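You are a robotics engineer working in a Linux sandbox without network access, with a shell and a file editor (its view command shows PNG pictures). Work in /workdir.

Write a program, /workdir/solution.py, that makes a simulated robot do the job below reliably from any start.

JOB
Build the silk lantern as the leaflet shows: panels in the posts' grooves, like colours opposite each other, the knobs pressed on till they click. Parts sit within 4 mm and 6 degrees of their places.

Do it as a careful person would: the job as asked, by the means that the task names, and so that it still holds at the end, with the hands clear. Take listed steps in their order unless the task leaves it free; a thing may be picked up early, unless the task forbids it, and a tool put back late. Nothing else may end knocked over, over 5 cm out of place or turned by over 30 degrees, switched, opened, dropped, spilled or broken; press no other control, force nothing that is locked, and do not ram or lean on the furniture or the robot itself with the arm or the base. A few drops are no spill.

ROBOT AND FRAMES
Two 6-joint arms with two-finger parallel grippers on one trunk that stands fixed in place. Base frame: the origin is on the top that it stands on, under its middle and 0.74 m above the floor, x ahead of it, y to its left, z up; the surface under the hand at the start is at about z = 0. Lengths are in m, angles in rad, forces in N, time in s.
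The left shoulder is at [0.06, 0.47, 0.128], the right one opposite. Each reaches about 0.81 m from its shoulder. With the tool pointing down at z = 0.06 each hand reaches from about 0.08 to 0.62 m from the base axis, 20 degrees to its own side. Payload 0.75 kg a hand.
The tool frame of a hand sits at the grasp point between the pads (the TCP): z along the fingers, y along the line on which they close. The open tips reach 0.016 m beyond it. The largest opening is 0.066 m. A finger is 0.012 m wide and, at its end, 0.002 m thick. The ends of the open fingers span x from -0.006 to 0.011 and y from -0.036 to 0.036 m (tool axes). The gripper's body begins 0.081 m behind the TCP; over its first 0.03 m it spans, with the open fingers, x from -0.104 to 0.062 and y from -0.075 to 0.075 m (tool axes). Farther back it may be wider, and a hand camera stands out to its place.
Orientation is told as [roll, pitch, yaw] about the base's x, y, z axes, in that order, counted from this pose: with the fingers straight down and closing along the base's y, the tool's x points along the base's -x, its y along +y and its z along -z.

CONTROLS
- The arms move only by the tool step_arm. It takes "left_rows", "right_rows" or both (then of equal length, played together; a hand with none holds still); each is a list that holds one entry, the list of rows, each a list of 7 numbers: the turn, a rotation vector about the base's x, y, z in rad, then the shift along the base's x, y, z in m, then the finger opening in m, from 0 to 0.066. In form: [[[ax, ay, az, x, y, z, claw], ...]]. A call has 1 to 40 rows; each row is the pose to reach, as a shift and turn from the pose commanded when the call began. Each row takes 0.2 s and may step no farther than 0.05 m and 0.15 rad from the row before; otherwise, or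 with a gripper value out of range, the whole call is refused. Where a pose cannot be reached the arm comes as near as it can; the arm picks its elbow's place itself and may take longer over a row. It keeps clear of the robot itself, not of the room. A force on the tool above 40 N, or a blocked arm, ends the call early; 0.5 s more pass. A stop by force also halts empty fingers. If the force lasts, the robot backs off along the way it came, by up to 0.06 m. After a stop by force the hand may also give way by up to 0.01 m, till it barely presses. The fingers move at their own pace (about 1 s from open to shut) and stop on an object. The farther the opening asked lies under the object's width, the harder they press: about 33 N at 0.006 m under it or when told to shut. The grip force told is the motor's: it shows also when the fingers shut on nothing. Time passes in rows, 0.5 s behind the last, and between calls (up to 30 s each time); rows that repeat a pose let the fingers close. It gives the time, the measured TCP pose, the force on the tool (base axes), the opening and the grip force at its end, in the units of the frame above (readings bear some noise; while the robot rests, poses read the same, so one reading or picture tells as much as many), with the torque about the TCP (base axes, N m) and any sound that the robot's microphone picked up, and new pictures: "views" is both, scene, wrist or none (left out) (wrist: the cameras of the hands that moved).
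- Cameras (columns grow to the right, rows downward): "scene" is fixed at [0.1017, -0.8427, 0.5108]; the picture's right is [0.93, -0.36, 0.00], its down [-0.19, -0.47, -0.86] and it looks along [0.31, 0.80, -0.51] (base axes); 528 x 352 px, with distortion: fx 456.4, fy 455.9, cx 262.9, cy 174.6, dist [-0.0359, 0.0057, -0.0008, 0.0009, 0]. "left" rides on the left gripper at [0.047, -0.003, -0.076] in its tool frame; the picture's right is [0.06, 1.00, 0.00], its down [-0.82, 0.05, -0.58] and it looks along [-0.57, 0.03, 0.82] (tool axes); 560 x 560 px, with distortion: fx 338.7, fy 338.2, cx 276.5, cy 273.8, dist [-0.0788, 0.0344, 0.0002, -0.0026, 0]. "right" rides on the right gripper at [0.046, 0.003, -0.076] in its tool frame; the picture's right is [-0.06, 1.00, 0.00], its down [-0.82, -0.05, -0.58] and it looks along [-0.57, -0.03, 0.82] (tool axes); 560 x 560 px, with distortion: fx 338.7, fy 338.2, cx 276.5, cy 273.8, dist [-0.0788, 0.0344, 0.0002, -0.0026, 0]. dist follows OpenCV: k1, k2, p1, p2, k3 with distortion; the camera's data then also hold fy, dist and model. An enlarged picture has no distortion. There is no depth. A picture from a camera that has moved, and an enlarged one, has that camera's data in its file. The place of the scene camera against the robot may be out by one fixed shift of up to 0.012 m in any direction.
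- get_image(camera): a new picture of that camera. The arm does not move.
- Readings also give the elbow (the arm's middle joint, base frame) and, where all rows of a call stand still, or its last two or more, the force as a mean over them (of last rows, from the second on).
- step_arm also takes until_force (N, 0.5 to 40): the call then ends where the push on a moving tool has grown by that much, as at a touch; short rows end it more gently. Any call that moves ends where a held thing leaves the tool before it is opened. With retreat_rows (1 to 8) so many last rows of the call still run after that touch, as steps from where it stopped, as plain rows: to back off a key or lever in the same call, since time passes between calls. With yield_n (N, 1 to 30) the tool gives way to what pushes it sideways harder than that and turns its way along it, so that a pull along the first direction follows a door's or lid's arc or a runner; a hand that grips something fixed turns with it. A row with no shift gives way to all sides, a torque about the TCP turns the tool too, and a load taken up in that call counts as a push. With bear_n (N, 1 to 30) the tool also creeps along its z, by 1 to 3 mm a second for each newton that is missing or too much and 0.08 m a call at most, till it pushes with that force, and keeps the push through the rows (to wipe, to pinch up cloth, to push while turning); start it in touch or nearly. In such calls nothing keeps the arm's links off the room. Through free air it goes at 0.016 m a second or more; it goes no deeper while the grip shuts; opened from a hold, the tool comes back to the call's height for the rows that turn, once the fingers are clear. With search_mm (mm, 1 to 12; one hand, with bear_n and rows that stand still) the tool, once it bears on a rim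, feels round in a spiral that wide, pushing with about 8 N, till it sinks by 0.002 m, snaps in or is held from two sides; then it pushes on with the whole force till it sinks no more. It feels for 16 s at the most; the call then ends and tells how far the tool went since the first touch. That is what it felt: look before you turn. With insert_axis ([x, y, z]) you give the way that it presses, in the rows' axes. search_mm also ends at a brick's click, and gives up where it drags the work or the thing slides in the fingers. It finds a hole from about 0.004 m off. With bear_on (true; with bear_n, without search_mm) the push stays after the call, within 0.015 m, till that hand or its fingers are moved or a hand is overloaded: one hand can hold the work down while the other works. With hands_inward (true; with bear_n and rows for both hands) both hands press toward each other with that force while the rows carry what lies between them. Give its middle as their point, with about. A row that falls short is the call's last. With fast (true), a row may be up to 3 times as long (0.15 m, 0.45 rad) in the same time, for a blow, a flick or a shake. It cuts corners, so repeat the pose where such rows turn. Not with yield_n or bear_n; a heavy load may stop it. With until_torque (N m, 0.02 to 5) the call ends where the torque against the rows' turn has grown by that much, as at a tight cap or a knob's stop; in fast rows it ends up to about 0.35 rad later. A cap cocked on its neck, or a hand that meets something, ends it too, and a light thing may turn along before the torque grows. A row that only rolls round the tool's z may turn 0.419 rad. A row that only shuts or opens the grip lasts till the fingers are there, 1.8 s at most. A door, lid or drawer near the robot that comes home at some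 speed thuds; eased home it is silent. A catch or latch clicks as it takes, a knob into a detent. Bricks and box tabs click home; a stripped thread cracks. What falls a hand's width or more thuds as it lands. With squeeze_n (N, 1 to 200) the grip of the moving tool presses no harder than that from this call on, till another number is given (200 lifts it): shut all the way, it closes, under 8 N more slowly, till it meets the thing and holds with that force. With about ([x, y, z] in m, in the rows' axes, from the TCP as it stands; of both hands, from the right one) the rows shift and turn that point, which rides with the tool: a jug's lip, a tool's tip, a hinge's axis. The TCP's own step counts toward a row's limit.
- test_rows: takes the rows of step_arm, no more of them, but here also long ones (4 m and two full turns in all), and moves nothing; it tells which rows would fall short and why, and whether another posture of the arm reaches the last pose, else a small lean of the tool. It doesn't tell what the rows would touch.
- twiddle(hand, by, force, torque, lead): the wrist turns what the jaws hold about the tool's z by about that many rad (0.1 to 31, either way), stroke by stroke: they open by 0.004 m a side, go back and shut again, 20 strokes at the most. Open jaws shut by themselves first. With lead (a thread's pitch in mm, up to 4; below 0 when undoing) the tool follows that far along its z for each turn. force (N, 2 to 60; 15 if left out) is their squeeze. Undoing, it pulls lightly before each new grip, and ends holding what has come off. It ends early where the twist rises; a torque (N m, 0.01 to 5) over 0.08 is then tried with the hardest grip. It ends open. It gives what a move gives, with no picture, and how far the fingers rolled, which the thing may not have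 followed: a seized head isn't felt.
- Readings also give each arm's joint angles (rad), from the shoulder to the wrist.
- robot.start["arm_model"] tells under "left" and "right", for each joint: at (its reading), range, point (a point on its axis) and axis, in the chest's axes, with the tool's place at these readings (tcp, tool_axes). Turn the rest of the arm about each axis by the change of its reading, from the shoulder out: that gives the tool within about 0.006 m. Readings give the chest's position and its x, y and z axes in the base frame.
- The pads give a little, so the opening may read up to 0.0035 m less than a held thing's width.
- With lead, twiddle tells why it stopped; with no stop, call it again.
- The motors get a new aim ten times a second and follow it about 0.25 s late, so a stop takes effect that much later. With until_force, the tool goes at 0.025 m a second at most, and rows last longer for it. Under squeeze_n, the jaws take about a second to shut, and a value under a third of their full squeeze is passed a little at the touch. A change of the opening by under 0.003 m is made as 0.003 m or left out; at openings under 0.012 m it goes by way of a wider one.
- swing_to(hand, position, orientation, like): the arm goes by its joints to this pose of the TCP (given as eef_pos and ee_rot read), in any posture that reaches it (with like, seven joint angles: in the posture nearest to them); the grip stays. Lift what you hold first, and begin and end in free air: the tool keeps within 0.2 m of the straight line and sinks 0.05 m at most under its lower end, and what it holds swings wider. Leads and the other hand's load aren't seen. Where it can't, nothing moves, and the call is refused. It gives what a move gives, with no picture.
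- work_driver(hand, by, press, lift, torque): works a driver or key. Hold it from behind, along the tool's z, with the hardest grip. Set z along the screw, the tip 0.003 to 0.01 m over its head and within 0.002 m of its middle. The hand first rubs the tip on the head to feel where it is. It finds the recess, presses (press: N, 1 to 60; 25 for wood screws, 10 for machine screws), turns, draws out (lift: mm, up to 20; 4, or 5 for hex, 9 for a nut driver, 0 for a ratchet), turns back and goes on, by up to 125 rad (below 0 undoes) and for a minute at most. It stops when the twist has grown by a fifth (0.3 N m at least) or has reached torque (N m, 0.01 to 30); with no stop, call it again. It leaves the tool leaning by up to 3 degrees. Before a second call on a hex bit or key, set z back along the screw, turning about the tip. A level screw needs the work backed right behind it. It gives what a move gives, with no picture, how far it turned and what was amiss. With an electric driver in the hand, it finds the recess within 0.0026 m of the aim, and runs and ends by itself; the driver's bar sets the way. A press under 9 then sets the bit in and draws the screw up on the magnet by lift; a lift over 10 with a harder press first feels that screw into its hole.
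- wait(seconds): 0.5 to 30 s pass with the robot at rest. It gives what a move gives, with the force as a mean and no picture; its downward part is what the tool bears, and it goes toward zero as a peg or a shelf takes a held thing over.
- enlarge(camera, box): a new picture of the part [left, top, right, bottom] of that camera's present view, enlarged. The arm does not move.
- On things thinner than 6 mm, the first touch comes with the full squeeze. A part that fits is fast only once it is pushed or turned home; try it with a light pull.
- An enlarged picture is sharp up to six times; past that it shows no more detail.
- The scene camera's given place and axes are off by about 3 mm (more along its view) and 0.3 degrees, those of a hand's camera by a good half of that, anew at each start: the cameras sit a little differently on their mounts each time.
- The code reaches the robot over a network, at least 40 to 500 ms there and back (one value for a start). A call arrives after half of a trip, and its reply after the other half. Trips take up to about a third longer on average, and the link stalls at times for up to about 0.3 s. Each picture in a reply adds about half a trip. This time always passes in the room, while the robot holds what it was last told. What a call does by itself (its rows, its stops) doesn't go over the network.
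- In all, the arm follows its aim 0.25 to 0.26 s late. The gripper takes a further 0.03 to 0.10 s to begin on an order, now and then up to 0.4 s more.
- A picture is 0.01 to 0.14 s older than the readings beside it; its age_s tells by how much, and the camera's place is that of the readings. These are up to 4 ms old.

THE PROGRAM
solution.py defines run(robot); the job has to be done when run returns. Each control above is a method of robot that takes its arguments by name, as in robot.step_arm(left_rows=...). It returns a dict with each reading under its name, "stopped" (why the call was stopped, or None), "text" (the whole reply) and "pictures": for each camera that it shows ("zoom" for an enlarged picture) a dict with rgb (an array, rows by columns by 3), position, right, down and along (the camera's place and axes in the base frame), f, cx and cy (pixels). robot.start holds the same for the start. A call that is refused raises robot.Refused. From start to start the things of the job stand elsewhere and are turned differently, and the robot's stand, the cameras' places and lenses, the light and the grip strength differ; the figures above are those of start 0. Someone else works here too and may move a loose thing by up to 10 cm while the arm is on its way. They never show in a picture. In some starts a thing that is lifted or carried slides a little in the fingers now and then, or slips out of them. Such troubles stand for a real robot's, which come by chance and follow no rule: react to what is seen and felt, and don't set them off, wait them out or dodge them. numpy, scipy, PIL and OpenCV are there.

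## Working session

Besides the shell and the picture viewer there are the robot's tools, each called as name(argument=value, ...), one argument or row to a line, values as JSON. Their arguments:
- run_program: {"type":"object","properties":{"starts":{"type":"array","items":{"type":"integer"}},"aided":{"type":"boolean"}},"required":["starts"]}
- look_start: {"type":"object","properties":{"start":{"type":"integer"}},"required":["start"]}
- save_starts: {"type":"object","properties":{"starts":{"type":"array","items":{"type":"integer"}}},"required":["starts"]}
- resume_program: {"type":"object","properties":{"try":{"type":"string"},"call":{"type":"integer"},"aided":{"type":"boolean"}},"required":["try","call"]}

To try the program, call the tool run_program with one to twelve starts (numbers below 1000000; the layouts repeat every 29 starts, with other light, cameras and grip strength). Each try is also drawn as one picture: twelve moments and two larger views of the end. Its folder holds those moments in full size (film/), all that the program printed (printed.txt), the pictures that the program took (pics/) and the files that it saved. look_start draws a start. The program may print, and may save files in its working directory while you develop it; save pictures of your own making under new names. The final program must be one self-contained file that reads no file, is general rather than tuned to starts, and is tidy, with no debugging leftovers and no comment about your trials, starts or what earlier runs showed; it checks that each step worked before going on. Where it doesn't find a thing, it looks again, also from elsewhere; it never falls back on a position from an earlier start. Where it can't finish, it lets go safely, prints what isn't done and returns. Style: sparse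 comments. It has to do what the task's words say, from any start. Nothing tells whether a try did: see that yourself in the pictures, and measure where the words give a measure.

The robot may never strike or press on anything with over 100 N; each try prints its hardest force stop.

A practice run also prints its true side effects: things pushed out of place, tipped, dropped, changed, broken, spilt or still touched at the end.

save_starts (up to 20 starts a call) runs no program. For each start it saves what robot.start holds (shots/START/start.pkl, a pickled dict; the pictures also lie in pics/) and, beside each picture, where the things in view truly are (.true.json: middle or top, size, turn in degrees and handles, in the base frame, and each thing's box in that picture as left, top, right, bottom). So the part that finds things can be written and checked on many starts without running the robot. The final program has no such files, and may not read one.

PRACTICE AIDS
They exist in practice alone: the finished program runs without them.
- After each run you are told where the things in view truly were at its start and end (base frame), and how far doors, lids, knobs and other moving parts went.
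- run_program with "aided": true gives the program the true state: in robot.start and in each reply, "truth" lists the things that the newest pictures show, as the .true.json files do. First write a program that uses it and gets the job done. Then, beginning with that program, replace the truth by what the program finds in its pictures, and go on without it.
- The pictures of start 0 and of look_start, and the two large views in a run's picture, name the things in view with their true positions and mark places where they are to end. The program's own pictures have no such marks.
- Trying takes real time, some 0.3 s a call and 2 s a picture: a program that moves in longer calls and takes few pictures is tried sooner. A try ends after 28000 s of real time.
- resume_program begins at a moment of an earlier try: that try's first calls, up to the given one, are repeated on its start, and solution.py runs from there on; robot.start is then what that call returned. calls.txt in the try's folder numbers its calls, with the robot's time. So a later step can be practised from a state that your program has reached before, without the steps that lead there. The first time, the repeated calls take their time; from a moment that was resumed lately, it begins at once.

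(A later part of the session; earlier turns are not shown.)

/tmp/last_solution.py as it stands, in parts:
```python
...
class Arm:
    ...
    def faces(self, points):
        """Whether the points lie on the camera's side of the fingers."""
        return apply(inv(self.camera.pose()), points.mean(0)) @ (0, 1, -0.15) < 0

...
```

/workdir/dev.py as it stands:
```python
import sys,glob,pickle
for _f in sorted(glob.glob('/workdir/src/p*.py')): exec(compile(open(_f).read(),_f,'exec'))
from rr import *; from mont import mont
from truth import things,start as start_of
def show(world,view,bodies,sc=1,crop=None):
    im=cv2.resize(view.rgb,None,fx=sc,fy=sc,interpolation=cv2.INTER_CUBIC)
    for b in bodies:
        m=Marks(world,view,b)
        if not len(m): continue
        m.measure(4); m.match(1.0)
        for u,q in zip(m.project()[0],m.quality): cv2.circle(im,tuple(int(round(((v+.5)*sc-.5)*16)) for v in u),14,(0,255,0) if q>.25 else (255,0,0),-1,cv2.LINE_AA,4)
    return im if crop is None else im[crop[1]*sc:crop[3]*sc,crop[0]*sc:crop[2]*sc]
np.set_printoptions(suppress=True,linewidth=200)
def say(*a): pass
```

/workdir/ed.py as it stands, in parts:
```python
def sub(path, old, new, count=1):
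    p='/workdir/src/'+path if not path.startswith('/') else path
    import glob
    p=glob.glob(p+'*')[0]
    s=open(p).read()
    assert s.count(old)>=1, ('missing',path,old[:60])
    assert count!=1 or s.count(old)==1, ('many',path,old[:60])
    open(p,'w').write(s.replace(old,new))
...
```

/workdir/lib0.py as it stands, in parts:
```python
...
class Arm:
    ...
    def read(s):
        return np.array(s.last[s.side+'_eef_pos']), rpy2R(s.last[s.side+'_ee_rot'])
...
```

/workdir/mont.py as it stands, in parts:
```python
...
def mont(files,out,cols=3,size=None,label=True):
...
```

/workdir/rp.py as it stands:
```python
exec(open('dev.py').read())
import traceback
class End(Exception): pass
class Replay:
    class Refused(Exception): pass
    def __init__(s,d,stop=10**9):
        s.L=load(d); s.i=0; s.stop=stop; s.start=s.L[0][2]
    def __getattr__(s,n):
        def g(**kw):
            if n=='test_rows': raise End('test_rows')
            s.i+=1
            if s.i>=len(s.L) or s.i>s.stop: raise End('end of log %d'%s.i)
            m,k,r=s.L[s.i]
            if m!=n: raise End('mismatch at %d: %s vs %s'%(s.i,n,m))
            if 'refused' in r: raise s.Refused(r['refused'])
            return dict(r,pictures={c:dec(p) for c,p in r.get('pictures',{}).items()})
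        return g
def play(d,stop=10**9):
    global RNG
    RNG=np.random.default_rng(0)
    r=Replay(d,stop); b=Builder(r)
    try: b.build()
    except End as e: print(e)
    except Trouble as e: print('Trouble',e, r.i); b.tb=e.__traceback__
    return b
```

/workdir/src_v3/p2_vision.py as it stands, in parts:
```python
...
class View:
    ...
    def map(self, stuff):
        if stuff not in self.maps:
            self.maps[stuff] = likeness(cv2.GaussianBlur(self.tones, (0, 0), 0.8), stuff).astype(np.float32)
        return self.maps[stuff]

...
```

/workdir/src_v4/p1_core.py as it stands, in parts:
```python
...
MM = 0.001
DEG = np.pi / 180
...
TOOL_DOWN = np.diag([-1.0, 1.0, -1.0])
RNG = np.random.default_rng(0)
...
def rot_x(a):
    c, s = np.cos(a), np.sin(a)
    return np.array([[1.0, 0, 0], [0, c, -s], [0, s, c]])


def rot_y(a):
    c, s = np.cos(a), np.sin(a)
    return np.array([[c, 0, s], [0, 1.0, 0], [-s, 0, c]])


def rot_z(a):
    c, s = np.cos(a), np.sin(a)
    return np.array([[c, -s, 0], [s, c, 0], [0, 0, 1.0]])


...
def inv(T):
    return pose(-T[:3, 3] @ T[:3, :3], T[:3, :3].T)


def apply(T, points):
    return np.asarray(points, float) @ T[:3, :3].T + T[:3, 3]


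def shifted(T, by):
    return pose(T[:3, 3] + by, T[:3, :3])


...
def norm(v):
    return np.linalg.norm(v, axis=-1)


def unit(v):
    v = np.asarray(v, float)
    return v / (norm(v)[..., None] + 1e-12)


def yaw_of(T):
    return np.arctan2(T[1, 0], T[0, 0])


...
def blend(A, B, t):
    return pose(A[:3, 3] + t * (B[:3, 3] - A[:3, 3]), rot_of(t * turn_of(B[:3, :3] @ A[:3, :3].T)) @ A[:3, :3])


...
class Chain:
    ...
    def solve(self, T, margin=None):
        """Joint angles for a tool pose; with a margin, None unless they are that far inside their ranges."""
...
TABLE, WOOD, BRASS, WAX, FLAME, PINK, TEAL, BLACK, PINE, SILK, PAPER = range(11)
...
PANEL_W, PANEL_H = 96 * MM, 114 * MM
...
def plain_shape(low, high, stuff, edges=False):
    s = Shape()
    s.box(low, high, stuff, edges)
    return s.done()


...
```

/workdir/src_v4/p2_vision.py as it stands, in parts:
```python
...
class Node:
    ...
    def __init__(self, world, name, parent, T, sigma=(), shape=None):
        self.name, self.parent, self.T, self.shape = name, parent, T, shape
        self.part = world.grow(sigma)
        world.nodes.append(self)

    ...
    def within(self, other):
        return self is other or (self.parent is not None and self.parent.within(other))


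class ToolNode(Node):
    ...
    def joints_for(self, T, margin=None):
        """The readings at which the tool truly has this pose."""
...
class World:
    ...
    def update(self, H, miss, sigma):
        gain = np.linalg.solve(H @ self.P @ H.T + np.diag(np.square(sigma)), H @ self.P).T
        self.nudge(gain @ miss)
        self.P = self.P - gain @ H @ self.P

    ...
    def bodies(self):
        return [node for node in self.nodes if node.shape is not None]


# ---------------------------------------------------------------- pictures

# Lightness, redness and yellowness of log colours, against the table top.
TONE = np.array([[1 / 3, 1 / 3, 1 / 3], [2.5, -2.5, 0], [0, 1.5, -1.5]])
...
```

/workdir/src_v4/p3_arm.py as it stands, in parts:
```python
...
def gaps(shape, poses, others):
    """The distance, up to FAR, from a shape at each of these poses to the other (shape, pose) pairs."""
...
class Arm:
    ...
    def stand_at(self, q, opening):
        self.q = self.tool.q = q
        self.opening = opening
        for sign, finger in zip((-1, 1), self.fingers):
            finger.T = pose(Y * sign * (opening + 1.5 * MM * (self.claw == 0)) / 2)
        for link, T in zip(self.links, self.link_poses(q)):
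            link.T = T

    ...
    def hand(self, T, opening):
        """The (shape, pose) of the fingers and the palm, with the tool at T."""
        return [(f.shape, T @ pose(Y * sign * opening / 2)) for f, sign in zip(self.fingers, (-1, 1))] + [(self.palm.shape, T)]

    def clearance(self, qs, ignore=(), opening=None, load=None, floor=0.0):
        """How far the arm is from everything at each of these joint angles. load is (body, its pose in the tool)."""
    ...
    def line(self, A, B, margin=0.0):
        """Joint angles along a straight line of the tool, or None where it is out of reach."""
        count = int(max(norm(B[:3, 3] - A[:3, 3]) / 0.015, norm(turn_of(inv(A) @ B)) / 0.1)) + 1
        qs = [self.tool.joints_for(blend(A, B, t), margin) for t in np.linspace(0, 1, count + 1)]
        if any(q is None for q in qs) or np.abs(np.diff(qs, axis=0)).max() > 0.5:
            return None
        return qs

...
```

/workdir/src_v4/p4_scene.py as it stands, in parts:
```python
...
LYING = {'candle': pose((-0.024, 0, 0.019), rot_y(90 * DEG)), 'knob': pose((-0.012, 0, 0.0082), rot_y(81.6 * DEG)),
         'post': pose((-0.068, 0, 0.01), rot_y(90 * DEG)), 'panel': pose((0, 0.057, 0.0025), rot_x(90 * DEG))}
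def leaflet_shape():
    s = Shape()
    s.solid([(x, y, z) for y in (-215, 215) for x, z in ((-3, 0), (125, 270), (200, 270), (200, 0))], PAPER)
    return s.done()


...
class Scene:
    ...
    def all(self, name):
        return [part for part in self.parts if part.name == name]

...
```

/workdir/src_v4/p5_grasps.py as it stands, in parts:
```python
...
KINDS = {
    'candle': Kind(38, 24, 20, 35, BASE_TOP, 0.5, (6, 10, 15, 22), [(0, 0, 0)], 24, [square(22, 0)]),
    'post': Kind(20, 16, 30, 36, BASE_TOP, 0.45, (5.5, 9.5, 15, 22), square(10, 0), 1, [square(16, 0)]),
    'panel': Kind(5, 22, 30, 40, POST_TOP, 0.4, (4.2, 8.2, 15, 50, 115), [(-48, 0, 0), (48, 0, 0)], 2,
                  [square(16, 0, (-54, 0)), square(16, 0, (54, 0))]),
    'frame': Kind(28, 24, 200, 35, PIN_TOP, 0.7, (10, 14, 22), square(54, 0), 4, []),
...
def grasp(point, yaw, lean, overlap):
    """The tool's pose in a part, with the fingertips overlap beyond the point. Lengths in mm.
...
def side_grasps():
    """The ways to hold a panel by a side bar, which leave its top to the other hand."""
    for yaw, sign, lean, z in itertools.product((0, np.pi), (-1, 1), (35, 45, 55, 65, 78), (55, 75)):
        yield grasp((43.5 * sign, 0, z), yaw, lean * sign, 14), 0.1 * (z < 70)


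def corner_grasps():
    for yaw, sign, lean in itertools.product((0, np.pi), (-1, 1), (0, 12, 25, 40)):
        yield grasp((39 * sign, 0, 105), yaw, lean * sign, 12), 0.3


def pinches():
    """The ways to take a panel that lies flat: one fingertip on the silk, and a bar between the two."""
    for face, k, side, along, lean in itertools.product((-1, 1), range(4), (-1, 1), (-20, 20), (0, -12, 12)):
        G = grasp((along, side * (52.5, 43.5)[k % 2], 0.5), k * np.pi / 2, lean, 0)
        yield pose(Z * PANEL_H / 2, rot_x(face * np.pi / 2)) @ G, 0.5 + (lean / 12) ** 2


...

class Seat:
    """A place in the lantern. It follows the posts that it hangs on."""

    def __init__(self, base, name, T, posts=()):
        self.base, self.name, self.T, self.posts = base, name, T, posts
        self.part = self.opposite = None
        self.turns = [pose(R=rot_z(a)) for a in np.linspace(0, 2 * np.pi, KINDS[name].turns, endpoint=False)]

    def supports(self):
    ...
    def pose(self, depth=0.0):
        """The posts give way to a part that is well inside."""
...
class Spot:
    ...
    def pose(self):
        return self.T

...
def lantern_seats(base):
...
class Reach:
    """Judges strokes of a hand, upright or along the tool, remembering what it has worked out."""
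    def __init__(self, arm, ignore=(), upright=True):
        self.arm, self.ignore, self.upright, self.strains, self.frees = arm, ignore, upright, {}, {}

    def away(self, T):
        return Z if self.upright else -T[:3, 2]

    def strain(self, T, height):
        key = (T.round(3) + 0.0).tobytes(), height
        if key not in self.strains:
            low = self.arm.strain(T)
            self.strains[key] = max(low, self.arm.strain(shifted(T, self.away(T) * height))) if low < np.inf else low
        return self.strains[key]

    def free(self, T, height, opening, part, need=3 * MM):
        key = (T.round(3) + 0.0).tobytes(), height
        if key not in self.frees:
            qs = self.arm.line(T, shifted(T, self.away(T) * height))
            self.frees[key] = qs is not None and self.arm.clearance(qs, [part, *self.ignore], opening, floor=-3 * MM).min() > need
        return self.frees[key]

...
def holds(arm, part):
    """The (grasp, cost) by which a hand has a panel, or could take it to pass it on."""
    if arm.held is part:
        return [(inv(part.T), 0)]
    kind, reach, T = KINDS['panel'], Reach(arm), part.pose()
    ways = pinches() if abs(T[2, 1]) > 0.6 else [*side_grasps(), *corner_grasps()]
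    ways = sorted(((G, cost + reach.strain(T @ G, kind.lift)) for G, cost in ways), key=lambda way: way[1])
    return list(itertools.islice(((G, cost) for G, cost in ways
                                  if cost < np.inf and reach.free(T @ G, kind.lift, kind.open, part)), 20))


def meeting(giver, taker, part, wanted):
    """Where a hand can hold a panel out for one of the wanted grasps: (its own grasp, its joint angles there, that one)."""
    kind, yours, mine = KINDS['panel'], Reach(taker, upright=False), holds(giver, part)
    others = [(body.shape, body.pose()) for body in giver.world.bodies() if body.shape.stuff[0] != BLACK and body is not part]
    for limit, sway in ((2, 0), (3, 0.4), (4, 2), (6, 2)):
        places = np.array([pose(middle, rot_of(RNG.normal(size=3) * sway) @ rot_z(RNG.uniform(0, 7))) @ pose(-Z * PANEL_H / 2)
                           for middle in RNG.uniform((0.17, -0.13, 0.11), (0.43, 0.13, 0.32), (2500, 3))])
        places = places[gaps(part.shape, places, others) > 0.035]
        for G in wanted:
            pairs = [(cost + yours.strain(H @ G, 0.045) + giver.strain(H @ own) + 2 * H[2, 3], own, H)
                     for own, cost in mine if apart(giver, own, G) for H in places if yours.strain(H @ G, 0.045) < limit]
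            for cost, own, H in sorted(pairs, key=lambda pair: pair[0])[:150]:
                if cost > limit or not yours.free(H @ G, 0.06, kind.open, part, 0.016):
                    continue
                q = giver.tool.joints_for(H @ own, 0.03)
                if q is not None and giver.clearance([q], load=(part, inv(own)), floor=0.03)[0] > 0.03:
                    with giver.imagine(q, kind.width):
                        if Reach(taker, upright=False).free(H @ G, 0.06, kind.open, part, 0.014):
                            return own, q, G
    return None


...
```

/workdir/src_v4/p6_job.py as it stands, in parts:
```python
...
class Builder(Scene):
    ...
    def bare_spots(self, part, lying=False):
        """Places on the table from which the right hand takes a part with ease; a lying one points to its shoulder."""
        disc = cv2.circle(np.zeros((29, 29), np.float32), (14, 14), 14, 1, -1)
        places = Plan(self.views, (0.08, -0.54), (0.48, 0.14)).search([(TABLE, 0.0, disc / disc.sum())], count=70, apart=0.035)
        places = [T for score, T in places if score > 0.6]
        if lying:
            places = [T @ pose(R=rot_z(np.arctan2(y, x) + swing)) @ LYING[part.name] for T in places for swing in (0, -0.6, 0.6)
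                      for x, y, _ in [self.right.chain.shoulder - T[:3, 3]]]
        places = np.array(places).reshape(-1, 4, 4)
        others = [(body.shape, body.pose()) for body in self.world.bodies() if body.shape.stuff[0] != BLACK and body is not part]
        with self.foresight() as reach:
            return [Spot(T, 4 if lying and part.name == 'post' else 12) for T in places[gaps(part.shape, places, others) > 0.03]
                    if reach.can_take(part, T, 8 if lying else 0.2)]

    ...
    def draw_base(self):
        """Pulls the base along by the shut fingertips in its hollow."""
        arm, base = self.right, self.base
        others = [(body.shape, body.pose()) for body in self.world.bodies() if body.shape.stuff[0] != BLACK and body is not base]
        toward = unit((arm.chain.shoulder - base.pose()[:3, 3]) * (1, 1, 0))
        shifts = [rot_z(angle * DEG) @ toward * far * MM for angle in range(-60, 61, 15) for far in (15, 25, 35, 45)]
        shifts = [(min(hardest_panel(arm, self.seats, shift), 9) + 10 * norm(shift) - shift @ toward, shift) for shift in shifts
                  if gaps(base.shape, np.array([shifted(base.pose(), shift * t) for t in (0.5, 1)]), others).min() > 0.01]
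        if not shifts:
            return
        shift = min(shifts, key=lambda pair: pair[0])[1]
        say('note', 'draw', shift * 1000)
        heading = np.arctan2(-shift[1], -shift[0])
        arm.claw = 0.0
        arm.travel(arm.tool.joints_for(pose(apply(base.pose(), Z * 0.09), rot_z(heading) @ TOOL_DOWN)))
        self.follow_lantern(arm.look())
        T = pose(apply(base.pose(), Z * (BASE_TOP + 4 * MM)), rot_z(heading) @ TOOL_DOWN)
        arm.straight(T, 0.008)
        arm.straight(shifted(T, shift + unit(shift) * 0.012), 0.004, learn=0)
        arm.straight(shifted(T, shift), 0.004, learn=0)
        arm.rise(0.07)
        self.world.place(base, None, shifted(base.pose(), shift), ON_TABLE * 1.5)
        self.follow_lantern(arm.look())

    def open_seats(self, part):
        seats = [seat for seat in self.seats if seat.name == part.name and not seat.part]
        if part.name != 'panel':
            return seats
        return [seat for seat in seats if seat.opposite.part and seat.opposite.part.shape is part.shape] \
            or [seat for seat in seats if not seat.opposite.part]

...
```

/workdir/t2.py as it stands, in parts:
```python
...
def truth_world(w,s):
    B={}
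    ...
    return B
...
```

```bash
cd /workdir && cat ed.py && cat c1.py cap.py && cat a8.py && tail -3 runs/026_start3/say.txt
```

```text
def sub(path, old, new, count=1):
    p='/workdir/src/'+path if not path.startswith('/') else path
    import glob
    p=glob.glob(p+'*')[0]
    s=open(p).read()
    assert s.count(old)>=1, ('missing',path,old[:60])
    assert count!=1 or s.count(old)==1, ('many',path,old[:60])
    open(p,'w').write(s.replace(old,new))
def between(path,a,b,new):
    import glob
    p=glob.glob('/workdir/src/'+path+'*')[0]; s=open(p).read(); i=s.index(a); j=s.index(b,i) if b else len(s); open(p,'w').write(s[:i]+new+s[j:])
exec(open('dev.py').read())
import time,types
def case(f):
    s,thing,homes,views=pickle.load(open(f,'rb'))
    for v in views+s.views:
        v.tones=np.float32(np.log(v.rgb+np.float32(10))@TONE.T-v.zero); v.grid=np.stack(np.meshgrid(*(np.arange(2,n,4) for n in v.size)),-1)
    if 'back' in s.world.keep_out and len(s.world.keep_out['back'][0].cloud)>60 and s.world.keep_out['back'][0].stuff[0]==WAX:
        s.leaflet=Node(s.world,'leaflet',None,s.world.keep_out.pop('back')[1],shape=leaflet_shape())
    return s,thing,homes,views
if __name__=='__main__' and sys.argv[0]=='c1.py':
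  for f in sorted(sum((glob.glob('cases/*%s*'%a) for a in sys.argv[1:]),[])):
    s,thing,homes,views=case(f); t=time.time()
    known=[b for b in s.world.bodies() if b.shape.stuff[0]!=BLACK and b is not thing]
    E=Evidence(views,known,thing.shape); out=[]
    for rests in ([r[0][:3,:3] for r in RESTS[thing.name]],None):
        for T in E.search(rests,2): out.append('%.2f (%d %d %d) %d'%(E.scores(T[None])[0],*apply(T,thing.shape.middle)*1e3,tilt_of(T)/DEG))
        out.append('|')
    print(f[6:-4],len(views),*out,'home',E.scores(np.array([(p.pose() if p else np.eye(4))@T for p,T in homes])).round(2),'%.0fs'%(time.time()-t),flush=True)
# cap.py run : pickles the state at each recognise call
exec(open('rp.py').read().replace("exec(open('dev.py').read())","exec(open('dev.py').read()); _src=open(sys.argv[1]+'/solution.py').read(); exec(_src.split('import pickle as _pk')[0]); _st={}; exec(_src[_src.index('SCEN='):] if 'SCEN=' in _src else '')"))
d=sys.argv[1]; _r=Scene.recognise
def recognise(s,thing,homes,views,*a):
    r=s.robot; i=r.i
    for o in (s,s.left,s.right): o.robot=None
    keep=s.views; s.views=keep
    for v in views+s.views: v.maps={}
    st=RNG.bit_generator.state
    for v in views+s.views: v._t=v.tones; v.zero=(np.log(v.rgb[:1,:1]+np.float32(10))@TONE.T-v.tones[:1,:1]); v.tones=None
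    T=[v.__dict__.pop('_t') for v in views+s.views]
    pickle.dump((s,thing,homes,views),open('cases/%s_%03d_%s.pkl'%(d[5:].replace('start',''),i,thing.name),'wb'))
    for v,t in zip(views+s.views,T): v.tones=t
    for o in (s,s.left,s.right): o.robot=r
    return _r(s,thing,homes,views,*a)
Scene.recognise=recognise
play(d)
# offline chains: a8.py mode starts ; moves are faked
exec(open('t2.py').read())
class Fake(Builder):
    def park(s,a): a.stand_at(a.chain.solve(pose(a.chain.shoulder+(.24,0,.17),TOOL_DOWN)),.06)
    def pick(s,arm,part,G):
        q=arm.tool.joints_for(shifted(part.pose()@G,Z*.04)); arm.stand_at(q,.005); part.parent,part.T=arm.tool,inv(G); arm.held=part; s.out.append(arm.side[0].upper()+('p' if is_pinch(part,G) else ''))
    def hand_over(s,giver,taker,part,wanted):
        s.park(taker); m=meeting(giver,taker,part,wanted)
        if not m: return None
        own,q,G=m
        if not giver.held: s.pick(giver,part,own)
        giver.stand_at(q,.005); H=part.pose(); taker.stand_at(taker.tool.joints_for(H@G),.005); part.parent,part.T=taker.tool,inv(G); taker.held=part; giver.held=None; s.park(giver)
        s.out.append('>%s%.0f'%(taker.side[0],tilt_of(H)/DEG)); return G
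mode=sys.argv[1]
for s in map(int,sys.argv[2:]):
    class R: start=start_of(s)
    S=Fake(R); w=S.world; B=truth_world(w,s); del w.keep_out['unseen']; w.keep_out['back']=leaflet_shape(),pose((.57,-.19,0)); t0=time.time()
    for a in (S.left,S.right): S.park(a)
    for n,b in B.items(): b.name=n.rstrip('0123456789')
    S.parts=list(B.values()); base=S.base=S.all('base')[0]; seats=S.seats=lantern_seats(base); out=[]
    for b in S.all('panel'): b.shape=S.shapes[b.shape.stuff[-1]]
    for seat in seats[:5]:
        p=[b for b in B.values() if b.name==seat.name and b not in [x.part for x in seats]][0]; seat.part=p; p.T=seat.pose()
    for p in sorted(S.all('panel'),key=lambda p:norm(p.T[:3,3]-S.right.chain.shoulder)):
        free=S.open_seats(p); S.out=[]; t1=time.time(); tag=''
        if mode!='rack':
            others=[(b.shape,b.pose()) for b in w.bodies() if b is not p]+list(w.keep_out.values())
            while True:
                c=RNG.uniform((.12,-.5,0),(.52,.2,0)); T=pose(c,rot_z(RNG.uniform(0,7)))@(pose((0,.057,.0025),rot_x(90*DEG)) if mode=='flat' else pose((-.057,0,.048),rot_y(90*DEG)))
                if gaps(p.shape,T[None],others)[0]>.005: break
            p.parent,p.T=None,T; tag='(%.2f %.2f)'%tuple(c[:2])
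        r=S.fetch_panel(p,free); out.append(tag+''.join(S.out)+('' if r else ' XX')+' %.0fs'%(time.time()-t1)); r=r or (None,free[0],pose())
        r[1].part=p; p.parent=None; p.T=r[1].pose()@r[2]; S.left.held=S.right.held=None; S.park(S.left); S.park(S.right)
    print(s,mode,' | '.join(out),flush=True)
605 t1247 note found panel 1.25 [201.78 -40.71 107.72] 0.80
605 t1247 note cannot find the panel
606 t1256 cpu 121.27
```

```bash
cd /workdir && python - <<'E'
from ed import *
between('p5','def pinches():','class Seat:','''def rim_grasps():
    """The ways to take a panel anywhere on its rim, also with the jaws askew to its faces."""
    for yaw, k, along, swing, askew in itertools.product((0, np.pi), range(4), (-0.8, -0.4, 0, 0.4, 0.8), (0, -30, 30, -55, 55),
                                                         (0, -15, 15, -28, 28, -41, 41)):
        if abs(swing) < 40 or swing * along > 40:
            point = rot_y(k * np.pi / 2) @ (along * (43.5, 52.5)[k % 2], 0, (52.5, 43.5)[k % 2]) + (0, 0, 57)
            G = grasp(point, yaw, 90 * k + swing, 8) @ pose(Z * 0.01, rot_x(askew * DEG)) @ pose((0, -askew * 0.07 * MM, -0.01))
            yield G, (askew / 28) ** 2 + 0.5 * (swing / 55) ** 2 + 0.3 * along ** 2


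def squared(G):
    """A grasp on a panel as it is once the pads lie on its faces."""
    y, z = Y * np.sign(G[1, 1]), unit(G[:3, 2] * (1, 0, 1))
    return pose(apply(G, Z * 0.01) * (1, 0, 1) - z * 0.01, np.c_[np.cross(y, z), y, z])


''')
sub('p5',"""    ways = pinches() if abs(T[2, 1]) > 0.6 else [*side_grasps(), *corner_grasps()]
    ways = sorted(((G, cost + reach.strain(T @ G, kind.lift)) for G, cost in ways), key=lambda way: way[1])
""","""    ways = sorted(((G, cost + reach.strain(T @ G, kind.lift)) for G, cost in (*side_grasps(), *corner_grasps())), key=lambda way: way[1])
""")
sub('p5',"""    others = [(body.shape, body.pose()) for body in giver.world.bodies() if body.shape.stuff[0] != BLACK and body is not part]
""","""    others = giver.world.things(but=[part])
""")
sub('p2',"""        return [node for node in self.nodes if node.shape is not None]
""","""        return [node for node in self.nodes if node.shape is not None]

    def things(self, but=()):
        \"\"\"The (shape, pose) of what is not the robot.\"\"\"
        return [(body.shape, body.pose()) for body in self.bodies() if body.shape.stuff[0] != BLACK and body not in but]
""")
sub('p6',"""        others = [(body.shape, body.pose()) for body in self.world.bodies() if body.shape.stuff[0] != BLACK and body is not part]
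""","""        others = self.world.things(but=[part])
""")
sub('p6',"""        others = [(body.shape, body.pose()) for body in self.world.bodies() if body.shape.stuff[0] != BLACK and body is not base]
""","""        others = self.world.things(but=[base])
""")
s=open('src/p5_grasps.py').read()
s+='''

# ---------------------------------------------------------------- fallen panels

SPREAD = 0.06


def rim_hold(arms, part, T):
    """The best (arm, grasp) for a panel that lies anyhow at T, or None."""
    kind, ways, options = KINDS['panel'], [(G, cost) for G, cost in rim_grasps() if (T @ G)[2, 2] < 0.1], []
    for arm in arms:
        toward, up = Reach(arm, upright=False), Reach(arm)
        for G, cost in ways:
            if min(apply(T @ G, finger.shape.cloud + Y * side * kind.open / 2)[:, 2].min() for finger, side in zip(arm.fingers, (-1, 1))) > -2 * MM:
                options.append((cost + toward.strain(T @ G, kind.lift) + up.strain(T @ G, 0.06) / 2 + 0.4 * RNG.random(), G, toward, up))
    options = sorted((option for option in options if option[0] < 8), key=lambda option: option[0])
    for need, (_, G, toward, up) in itertools.product((7 * MM, MM), options):
        if toward.free(T @ G, kind.lift, kind.open, part, need) and up.free(T @ G, 0.06, kind.width, part, MM):
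            return toward.arm, G
    return None


class Push:
    """A stroke of two fingertips against the edge of a flat panel, which may end with raising it against a wall.

    The frames lie under the panel's middle, with x the way that it is pushed. half is half its length that way.
    """

    def __init__(self, frames, half, wall=None):
        self.frames, self.half, self.wall = frames, half, wall
        self.arm = self.hand = None

    def tilted(self, angle):
        """The last frame, with the panel's near edge raised by an angle."""
        foot = self.half - 5 * MM * np.sin(angle)
        return self.frames[-1] @ pose(X * foot, rot_y(angle)) @ pose(-X * self.half)

    def arc(self, angle, pressing=0.0):
        """The tool's pose then, pressing into the panel by so much."""
        tip = apply(self.tilted(angle), (pressing - self.half, 0, 2.6 * MM))
        T = self.frames[-1] @ self.hand
        return shifted(T, tip - apply(self.frames[-1], (-self.half, 0, 2.6 * MM)))

    def start(self):
        return self.frames[0] @ pose(-X * 9 * MM) @ self.hand

    def assign(self, arms, part, light):
        """Chooses the hand. False if there is none, or if the panel would meet anything but the light things."""
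        between = [blend(A, B, t) for A, B in zip(self.frames, self.frames[1:]) for t in np.linspace(0, 1, 7)]
        slab = plain_shape((-self.half / MM, self.half / MM - 105, 0), (self.half / MM, 105 - self.half / MM, 5), WOOD)
        room = gaps(slab, np.array(between), part.world.things(but=[part, self.wall, *light]))
        if room.min() < min(room[0] - MM, 3 * MM):
            return False
        options = []
        for self.arm, yaw in itertools.product(arms, (0, np.pi)):
            R = rot_y(-15 * DEG) @ rot_z(yaw) @ TOOL_DOWN
            self.hand = pose((-self.half, 0, 2.6 * MM) - R @ (2.5 - 5 * np.cos(yaw), 0, 16) * MM, R)
            tools = [shifted(self.start(), Z * 0.04), self.start(), *(F @ self.hand for F in between[::2])]
            tools += [self.arc(angle * DEG) for angle in (30, 60, 92) if self.wall]
            strain = max(map(self.arm.strain, tools))
            if strain < 3:
                qs = np.array([self.arm.tool.joints_for(T) for T in tools])
                if np.ptp(qs, axis=0).max() < 2 and self.arm.clearance(qs, [part], SPREAD, floor=-0.02).min() > 2 * MM:
                    options.append((strain + 0.1 * yaw, self.arm, self.hand))
        if options:
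            _, self.arm, self.hand = min(options, key=lambda option: option[0])
        return bool(options)


def next_push(arms, part, walls, light=()):
    """The first of the strokes that bring a flat panel to a wall and stand it up there, or None."""
    T = part.pose()
    level = pose(apply(T, part.shape.middle) * (1, 1, 0), rot_z(yaw_of(T)))
    halves, steps, options, known = (PANEL_W / 2, PANEL_H / 2) * 2, range(-10, 11), [], {}

    def frame(k, cell):
        return level @ pose(np.r_[cell, 0] * 0.016, rot_z(k * np.pi / 2))

    def stroke(k, a, b):
        if (a, b) not in known:
            known[a, b] = Push([frame(k, a), frame(k, b)], halves[k])
            known[a, b].assign(arms, part, light) or known.update({(a, b): None})
        return known[a, b]

    for wall, side, k in itertools.product(walls, range(4), range(4)):
        depth, width = np.roll(wall.shape.cloud[:, :2].max(0), side)
        W = wall.pose() @ pose(R=rot_z(side * np.pi / 2)) @ pose(-X * depth)
        skew = yaw_of(inv(W) @ frame(k, (0, 0)))
        for ahead, across in itertools.product(steps, steps) if abs(skew) < 50 * DEG else ():
            first, cell = (tuple(np.rint(rot_z(k * np.pi / 2)[:2, :2] @ (ahead, n)).astype(int)) for n in (0, across))
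            corner = np.array([halves[k], -np.sign(skew) * halves[k - 1], 0])
            x, y, _ = apply(inv(W) @ frame(k, cell), corner)
            far, y = -x / np.cos(skew), y - x * np.tan(skew)
            if (across or not ahead) and -4 * MM < far < 0.2 and abs(y - corner[1]) < width - 0.012 and (abs(y) < width - 6 * MM or abs(skew) < 0.1):
                frames = [frame(k, cell)] + [W @ pose(Y * y, rot_z(skew * share)) @ pose(-corner) for share in (1, 0.5, 0)]
                legs = [((k + 2 * (ahead < 0)) % 4, (0, 0), first)] * (ahead != 0) + [((k + np.sign(across)) % 4, first, cell)] * (across != 0)
                cost = 0.08 * len(legs) + 0.016 * (abs(ahead) + abs(across)) + far + 0.06 * abs(skew) + 0.3 * abs(y - corner[1])
                options.append((cost, legs, (id(wall), side, k, across), Push(frames, halves[k], wall)))
    hopeless = set()
    for _, legs, goal, last in sorted(options, key=lambda option: option[0]):
        if goal not in hopeless and all(stroke(*leg) for leg in legs):
            if last.assign(arms, part, light) and rim_hold(arms, part, last.tilted(np.pi / 2) @ inv(frame(goal[2], (0, 0))) @ T):
                return stroke(*legs[0]) if legs else last
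            hopeless |= {goal} if last.hand is not None else set()
    return None
'''
open('src/p5_grasps.py','w').write(s)
sub('p2',"        self.name, self.parent, self.T, self.shape = name, parent, T, shape\n","        self.world, self.name, self.parent, self.T, self.shape = world, name, parent, T, shape\n")
sub('p5',"""        key = (T.round(3) + 0.0).tobytes(), height
        if key not in self.frees:
            qs = self.arm.line(T, shifted(T, self.away(T) * height))
            self.frees[key] = qs is not None and self.arm.clearance(qs, [part, *self.ignore], opening, floor=-3 * MM).min() > need
        return self.frees[key]
""","""        key = (T.round(3) + 0.0).tobytes(), height
        if key not in self.rooms:
            qs = self.arm.line(T, shifted(T, self.away(T) * height))
            self.rooms[key] = -1 if qs is None else self.arm.clearance(qs, [part, *self.ignore], opening, floor=-3 * MM).min()
        return self.rooms[key] > need
""")
sub('p5',"self.strains, self.frees =","self.strains, self.rooms =")
E
cat > a10.py <<'E'
# offline: random flat panels; which have a plan to a wall
exec(open('t2.py').read())
import collections
tot=collections.Counter()
for s in map(int,sys.argv[1:]):
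    class R: start=start_of(s)
    S=Builder(R); w=S.world; B=truth_world(w,s); del w.keep_out['unseen']; w.keep_out['back']=leaflet_shape(),pose((.57,-.19,0))
    for a in (S.left,S.right): a.stand_at(a.chain.solve(pose(a.chain.shoulder+(.24,0,.17),TOOL_DOWN)),.06)
    for n,b in B.items(): b.name=n.rstrip('0123456789')
    S.parts=list(B.values()); base=S.base=S.all('base')[0]; seats=S.seats=lantern_seats(base); out=[]
    for seat in seats[:5]:
        p=[b for b in B.values() if b.name==seat.name and b not in [x.part for x in seats]][0]; seat.part=p; p.T=seat.pose()
    walls=[b for b in w.bodies() if b.name in ('base','rack','holder') or b.shape.stuff[0]==PINE]
    for p in sorted(S.all('panel'),key=lambda p:norm(p.T[:3,3]-S.right.chain.shoulder)):
        others=w.things(but=[p]); t1=time.time()
        while True:
            c=RNG.uniform((.15,-.3,0),(.45,.18,0)); T=pose(c,rot_z(RNG.uniform(0,7)))@LYING['panel']
            if gaps(p.shape,T[None],others)[0]>.002: break
        p.parent,p.T=None,T; tag='(%.2f %.2f)'%tuple(c[:2]); arms=(S.left,S.right)
        for n in range(5):
            P=next_push(arms,p,walls); 
            if not P: P=next_push(arms,p,walls,S.all('knob')+S.all('frame')); tag+='~'
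            if not P: tag+='XX'; break
            tag+=P.arm.side[0]
            if P.wall: tag+=' '+P.wall.name; break
            p.T=P.frames[-1]@inv(P.frames[0])@p.T
        tot['XX' if 'XX' in tag else '~' if '~' in tag else 'ok']+=1
        out.append(tag+' %.0fs'%(time.time()-t1)); seat=S.open_seats(p)[0]; seat.part=p; p.T=seat.pose()
    print(s,' | '.join(out),flush=True)
print(tot)
E
cat t2.py | head -30; export OMP_NUM_THREADS=1; timeout 500 python a10.py 0 1 2 3
```

```text
exec(open('dev.py').read())
import time
def truth_world(w,s):
    B={}
    for k,t in enumerate(things(s)):
        n=t['name'].split()[-1]; sh={'base':base_shape,'candle':candle_shape,'post':post_shape,'frame':frame_shape,'knob':knob_shape,'panel':lambda:panel_shape(PINK if 'pink' in t['name'] else TEAL)}.get(n)
        if sh: B[n+str(k)]=Node(w,n+str(k),None,pose((*t['centre'][:2],t['foot_top_z'][0]),rot_z(t['yaw']*DEG)),spread((.01,.01,.4),(.4,.4,.05)) if n not in('post','panel') else spread((1.5 if n=='panel' else .3,.3,.4),(2 if n=='panel' else .4,2 if n=='panel' else .4,.1)),sh())
    ps=[b for n,b in B.items() if 'post' in n]; Node(w,'holder',None,pose((*np.mean([b.T[:2,3] for b in ps],0),0),ps[0].T[:3,:3]),shape=plain_shape((-50,-50,0),(50,50,28),PINE))
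    ps=[b for n,b in B.items() if 'panel' in n]; Node(w,'rack',None,pose((*np.mean([b.T[:2,3] for b in ps],0),0),ps[0].T[:3,:3]),shape=plain_shape((-58,-90,0),(58,90,28),PINE))
    return B
def replay(L,arms):
    for n,kw,r in L[1:]:
        if 'right_eef_pos' in r:
            for a in arms.values(): a.note(r)
        if n=='get_image': yield arms[kw['camera']],View(r['pictures'][kw['camera']],arms[kw['camera']].camera).balance(arms['right'].world)Traceback (most recent call last):
  File "/workdir/a10.py", line 28, in <module>
    out.append(tag+' %.0fs'%(time.time()-t1)); seat=S.open_seats(p)[0]; seat.part=p; p.T=seat.pose()
                                                    ~~~~~~~~~~~~~~~^^^
IndexError: list index out of range
```

```bash
cd /workdir && sed -i 's/^    walls=\[b for/    for b in S.all("panel"): b.shape=S.shapes[b.shape.stuff[-1]]\n    walls=[b for/' a10.py; export OMP_NUM_THREADS=1; (timeout 550 python a10.py 0 1 2 3 4 5 > /tmp/o1 &  timeout 550 python a10.py 6 7 8 9 10 11 > /tmp/o2; wait); cat /tmp/o1 /tmp/o2
```

```text
0 (0.31 0.15)~XX 2s | (0.16 -0.24)r base 1s | (0.16 -0.19)rrr base 2s | (0.19 -0.21)r base 1s
1 (0.40 0.18)~XX 2s | (0.36 0.14)~XX 2s | (0.44 -0.18)r base 3s | (0.45 -0.18)~XX 3s
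2 (0.16 -0.07)~XX 5s | (0.32 0.15)~XX 4s | (0.36 0.13)~XX 1s | (0.30 0.04)lr rack 2s
3 (0.25 -0.22)r base 1s | (0.15 -0.11)rrr base 4s | (0.26 -0.14)lr base 8s | (0.22 -0.12)lr base 1s
4 (0.19 0.08)l base 1s | (0.45 -0.13)~XX 3s | (0.16 0.03)~XX 3s | (0.44 -0.14)~XX 2s
5 (0.15 -0.17)rr base 1s | (0.15 -0.11)~XX 2s | (0.29 0.14)~XX 1s | (0.25 -0.29)~r~rr base 16s
Counter({'XX': 12, 'ok': 11, '~': 1})
6 (0.41 -0.27)~XX 5s | (0.43 -0.27)~XX 1s | (0.43 -0.24)~XX 2s | (0.17 -0.29)~r~r base 5s
7 (0.15 0.09)lr rack 3s | (0.19 0.14)ll rack 1s | (0.32 -0.14)~XX 1s | (0.17 0.10)~XX 5s
8 (0.33 0.11)~XX 3s | (0.29 0.07)~XX 3s | (0.32 0.15)~XX 2s | (0.36 0.13)~XX 3s
9 (0.24 0.04)l rack 1s | (0.26 -0.01)l rack 1s | (0.34 -0.07)~XX 1s | (0.16 0.14)~XX 2s
10 (0.26 0.18)~XX 2s | (0.24 0.17)~XX 1s | (0.45 -0.11)~XX 1s | (0.23 0.14)~XX 2s
11 (0.43 0.16)~XX 1s | (0.37 0.13)~XX 3s | (0.22 0.14)~XX 2s | (0.26 0.16)~XX 1s
Counter({'XX': 19, 'ok': 4, '~': 1})
```

```bash
cd /workdir && cat > a11.py <<'E'
src=open('a10.py').read()
pre,post=src.split("for s in map(int")
exec(pre)
why=collections.Counter(); ims=[]
_a=Push.assign
def assign(self,arms,part,light):
    r=_a(self,arms,part,light); k='last-'+self.wall.name if self.wall else 'leg'
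    if r: why[k+' ok']+=1
    elif self.hand is None: why[k+' path']+=1
    else:
        best=np.inf
        for arm,yaw in itertools.product(arms,(0,np.pi)):
            R = rot_y(-15 * DEG) @ rot_z(yaw) @ TOOL_DOWN
            self.hand = pose((-self.half, 0, 2.6 * MM) - R @ (2.5 - 5 * np.cos(yaw), 0, 16) * MM, R)
            best=min(best,max(map(arm.strain,[shifted(self.start(), Z * 0.04), self.start(),self.frames[-1]@self.hand]+[self.arc(a*DEG) for a in (30,60,92) if self.wall])))
        why[k+(' reach' if best>=3 else ' hand')]+=1
    return r
Push.assign=assign
_n=next_push
def next_push(arms,p,walls,light=()):
    why.clear(); r=_n(arms,p,walls,light)
    if light and not r:
        print('   ',(apply(p.T,p.shape.middle)[:2]).round(2),dict(why))
        im=np.full((330,250,3),255,np.uint8)
        for b in p.world.bodies():
            if b.shape.stuff[0]!=BLACK:
                h=cv2.convexHull((apply(b.pose(),b.shape.cloud)[:,:2]*(400,-400)+(0,110)).astype(np.int32)); cv2.polylines(im,[h],True,(255,0,0) if b is p else (0,0,0))
        ims.append(im)
    return r
exec("for s in map(int"+post)
mont(ims[:12],'v/a.png',6)
E
rm -f v/a.png; export OMP_NUM_THREADS=1; timeout 550 python a11.py 0 1 2 4 8 10
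```

```text
    [0.31 0.15] {'leg path': 10, 'leg hand': 19}
0 (0.31 0.15)~XX 2s | (0.16 -0.24)r base 1s | (0.16 -0.19)rrr base 2s | (0.19 -0.21)r base 1s
    [0.4  0.18] {'leg hand': 26, 'leg path': 5}
    [0.36 0.14] {'leg hand': 31, 'leg ok': 1, 'leg path': 2}
    [ 0.45 -0.18] {'last-base hand': 3, 'last-rack hand': 1, 'leg ok': 2, 'leg hand': 20, 'leg path': 26}
1 (0.40 0.18)~XX 2s | (0.36 0.14)~XX 2s | (0.44 -0.18)r base 3s | (0.45 -0.18)~XX 3s
    [ 0.16 -0.07] {'leg hand': 68, 'leg path': 6, 'leg ok': 11, 'last-rack hand': 3}
    [0.32 0.15] {'leg ok': 19, 'last-rack hand': 4, 'leg path': 39, 'leg hand': 38}
    [0.36 0.13] {'leg hand': 16, 'leg path': 10}
2 (0.16 -0.07)~XX 5s | (0.32 0.15)~XX 4s | (0.36 0.13)~XX 1s | (0.30 0.04)lr rack 2s
    [ 0.35 -0.3 ] {'leg hand': 11, 'leg path': 27}
4 (0.16 0.14)ll base 1s | (0.18 0.02)~l base 1s | (0.20 0.00)l base 1s | (0.35 -0.30)~XX 1s
    [0.41 0.14] {'last-rack hand': 1, 'leg hand': 10, 'leg path': 6, 'leg reach': 10}
    [0.24 0.17] {'leg ok': 2, 'last-rack hand': 2, 'leg path': 2, 'leg hand': 4}
    [0.32 0.17] {'leg ok': 2, 'last-rack hand': 2, 'leg hand': 7, 'leg path': 5}
8 (0.28 0.18)lll rack 2s | (0.41 0.14)~XX 1s | (0.24 0.17)~XX 1s | (0.32 0.17)~XX 1s
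    [0.16 0.18] {'last-rack hand': 4, 'leg hand': 40, 'leg ok': 9, 'leg path': 3}
    [0.27 0.15] {'leg ok': 2, 'last-rack hand': 2, 'leg hand': 22, 'leg path': 10}
    [ 0.15 -0.25] {'leg hand': 23, 'leg path': 10, 'leg ok': 3}
    [0.27 0.17] {'leg hand': 98, 'leg ok': 16, 'leg path': 7}
10 (0.16 0.18)~XX 3s | (0.27 0.15)~XX 2s | (0.15 -0.25)~XX 2s | (0.27 0.17)~XX 4s
Counter({'XX': 15, 'ok': 8, '~': 1})
```

View /workdir/v/a.png

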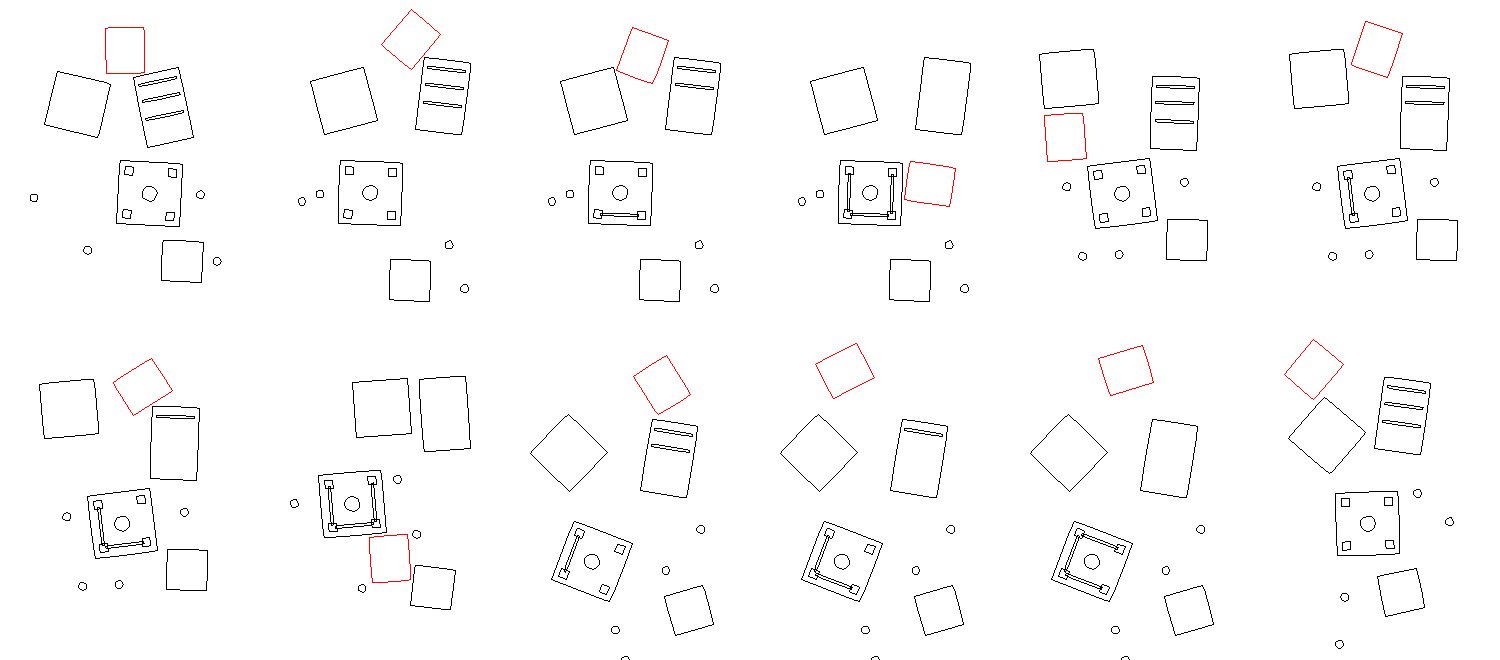

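```bash
cd /workdir && python - <<'E'
s=open('a11.py').read()
s=s.replace("""        why[k+(' reach' if best>=3 else ' hand')]+=1""","""        why[k+(' reach' if best>=3 else ' '+blk[0])]+=1""")
s=s.replace("""        best=np.inf
""","""        best=np.inf; blk=['?']
""")
s=s.replace("""            best=min(best,max(map(arm.strain,[shifted(self.start(), Z * 0.04), self.start(),self.frames[-1]@self.hand]+[self.arc(a*DEG) for a in (30,60,92) if self.wall])))
""","""            tools=[shifted(self.start(), Z * 0.04), self.start(),self.frames[-1]@self.hand]+[self.arc(a*DEG) for a in (30,60,92) if self.wall]
            st=max(map(arm.strain,tools))
            if st<best:
                best=st; O=[(b.name,b.shape,b.pose()) for b in part.world.bodies() if b is not part and not b.within(arm.tool) and b not in arm.links]+[(n,*v) for n,v in part.world.keep_out.items()]
                g,n,i=min((gaps(sh,P,[(a,b)]).min()-e,n,i) for n,a,b in O for i,((sh,P),e) in enumerate(zip(arm.hand(np.array(tools),SPREAD),(0,0,.006))))
                blk=[n+'FFP'[i] if g<.002 else 'other']
""")
open('a11.py','w').write(s)
E
export OMP_NUM_THREADS=1; timeout 550 python a11.py 2 8 10
```

```text
    [0.31 0.15] {'leg ok': 17, 'last-rack other standP': 6, 'last-rack frameF': 6, 'leg other workP': 1, 'leg panelP': 28, 'leg path': 3}
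    [0.34 0.18] {'leg ok': 3, 'last-rack other standP': 3, 'leg other standP': 9, 'leg path': 8, 'leg frameF': 1}
    [0.35 0.16] {'leg ok': 3, 'last-rack other standP': 2, 'leg other standP': 7, 'leg path': 9, 'leg panelP': 2}
    [0.3  0.06] {'leg ok': 16, 'last-rack frameF': 4, 'last-base path': 1, 'leg path': 12, 'leg rackF': 47, 'leg frameF': 12, 'last-base reach': 5, 'leg postP': 1, 'leg reach': 2}
2 (0.31 0.15)~XX 5s | (0.34 0.18)~XX 2s | (0.35 0.16)~XX 1s | (0.30 0.06)~XX 4s
    [0.19 0.15] {'leg ok': 9, 'last-rack frameF': 1, 'last-rack poleP': 5, 'leg panelP': 1, 'leg frameF': 1}
    [0.32 0.1 ] {'leg ok': 11, 'last-rack frameF': 6, 'last-rack other standP': 2, 'leg path': 39}
    [0.27 0.18] {'leg other workP': 4, 'leg other workF': 25, 'leg path': 1, 'leg ok': 5}
    [0.36 0.13] {'leg ok': 10, 'last-rack other standP': 2, 'leg path': 9, 'last-rack frameF': 5}
8 (0.19 0.15)~XX 2s | (0.32 0.10)~XX 2s | (0.27 0.18)~XX 2s | (0.36 0.13)~XX 2s
    [0.25 0.18] {'leg other workF': 19, 'leg ok': 6, 'leg panelP': 15, 'leg path': 7, 'leg other workP': 5}
    [ 0.43 -0.11] {'leg path': 26, 'leg postP': 10}
    [0.16 0.17] {'last-rack frameF': 3, 'leg ok': 13, 'last-rack other workF': 3, 'leg other workF': 2, 'leg path': 3, 'leg poleP': 2, 'leg frameF': 11, 'leg other': 4, 'leg panelP': 8, 'last-base path': 1}
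    [ 0.42 -0.11] {'leg path': 23, 'leg panelP': 10, 'leg reach': 1}
10 (0.25 0.18)~XX 4s | (0.43 -0.11)~XX 1s | (0.16 0.17)~XX 3s | (0.42 -0.11)~XX 2s
Counter({'XX': 12})
```

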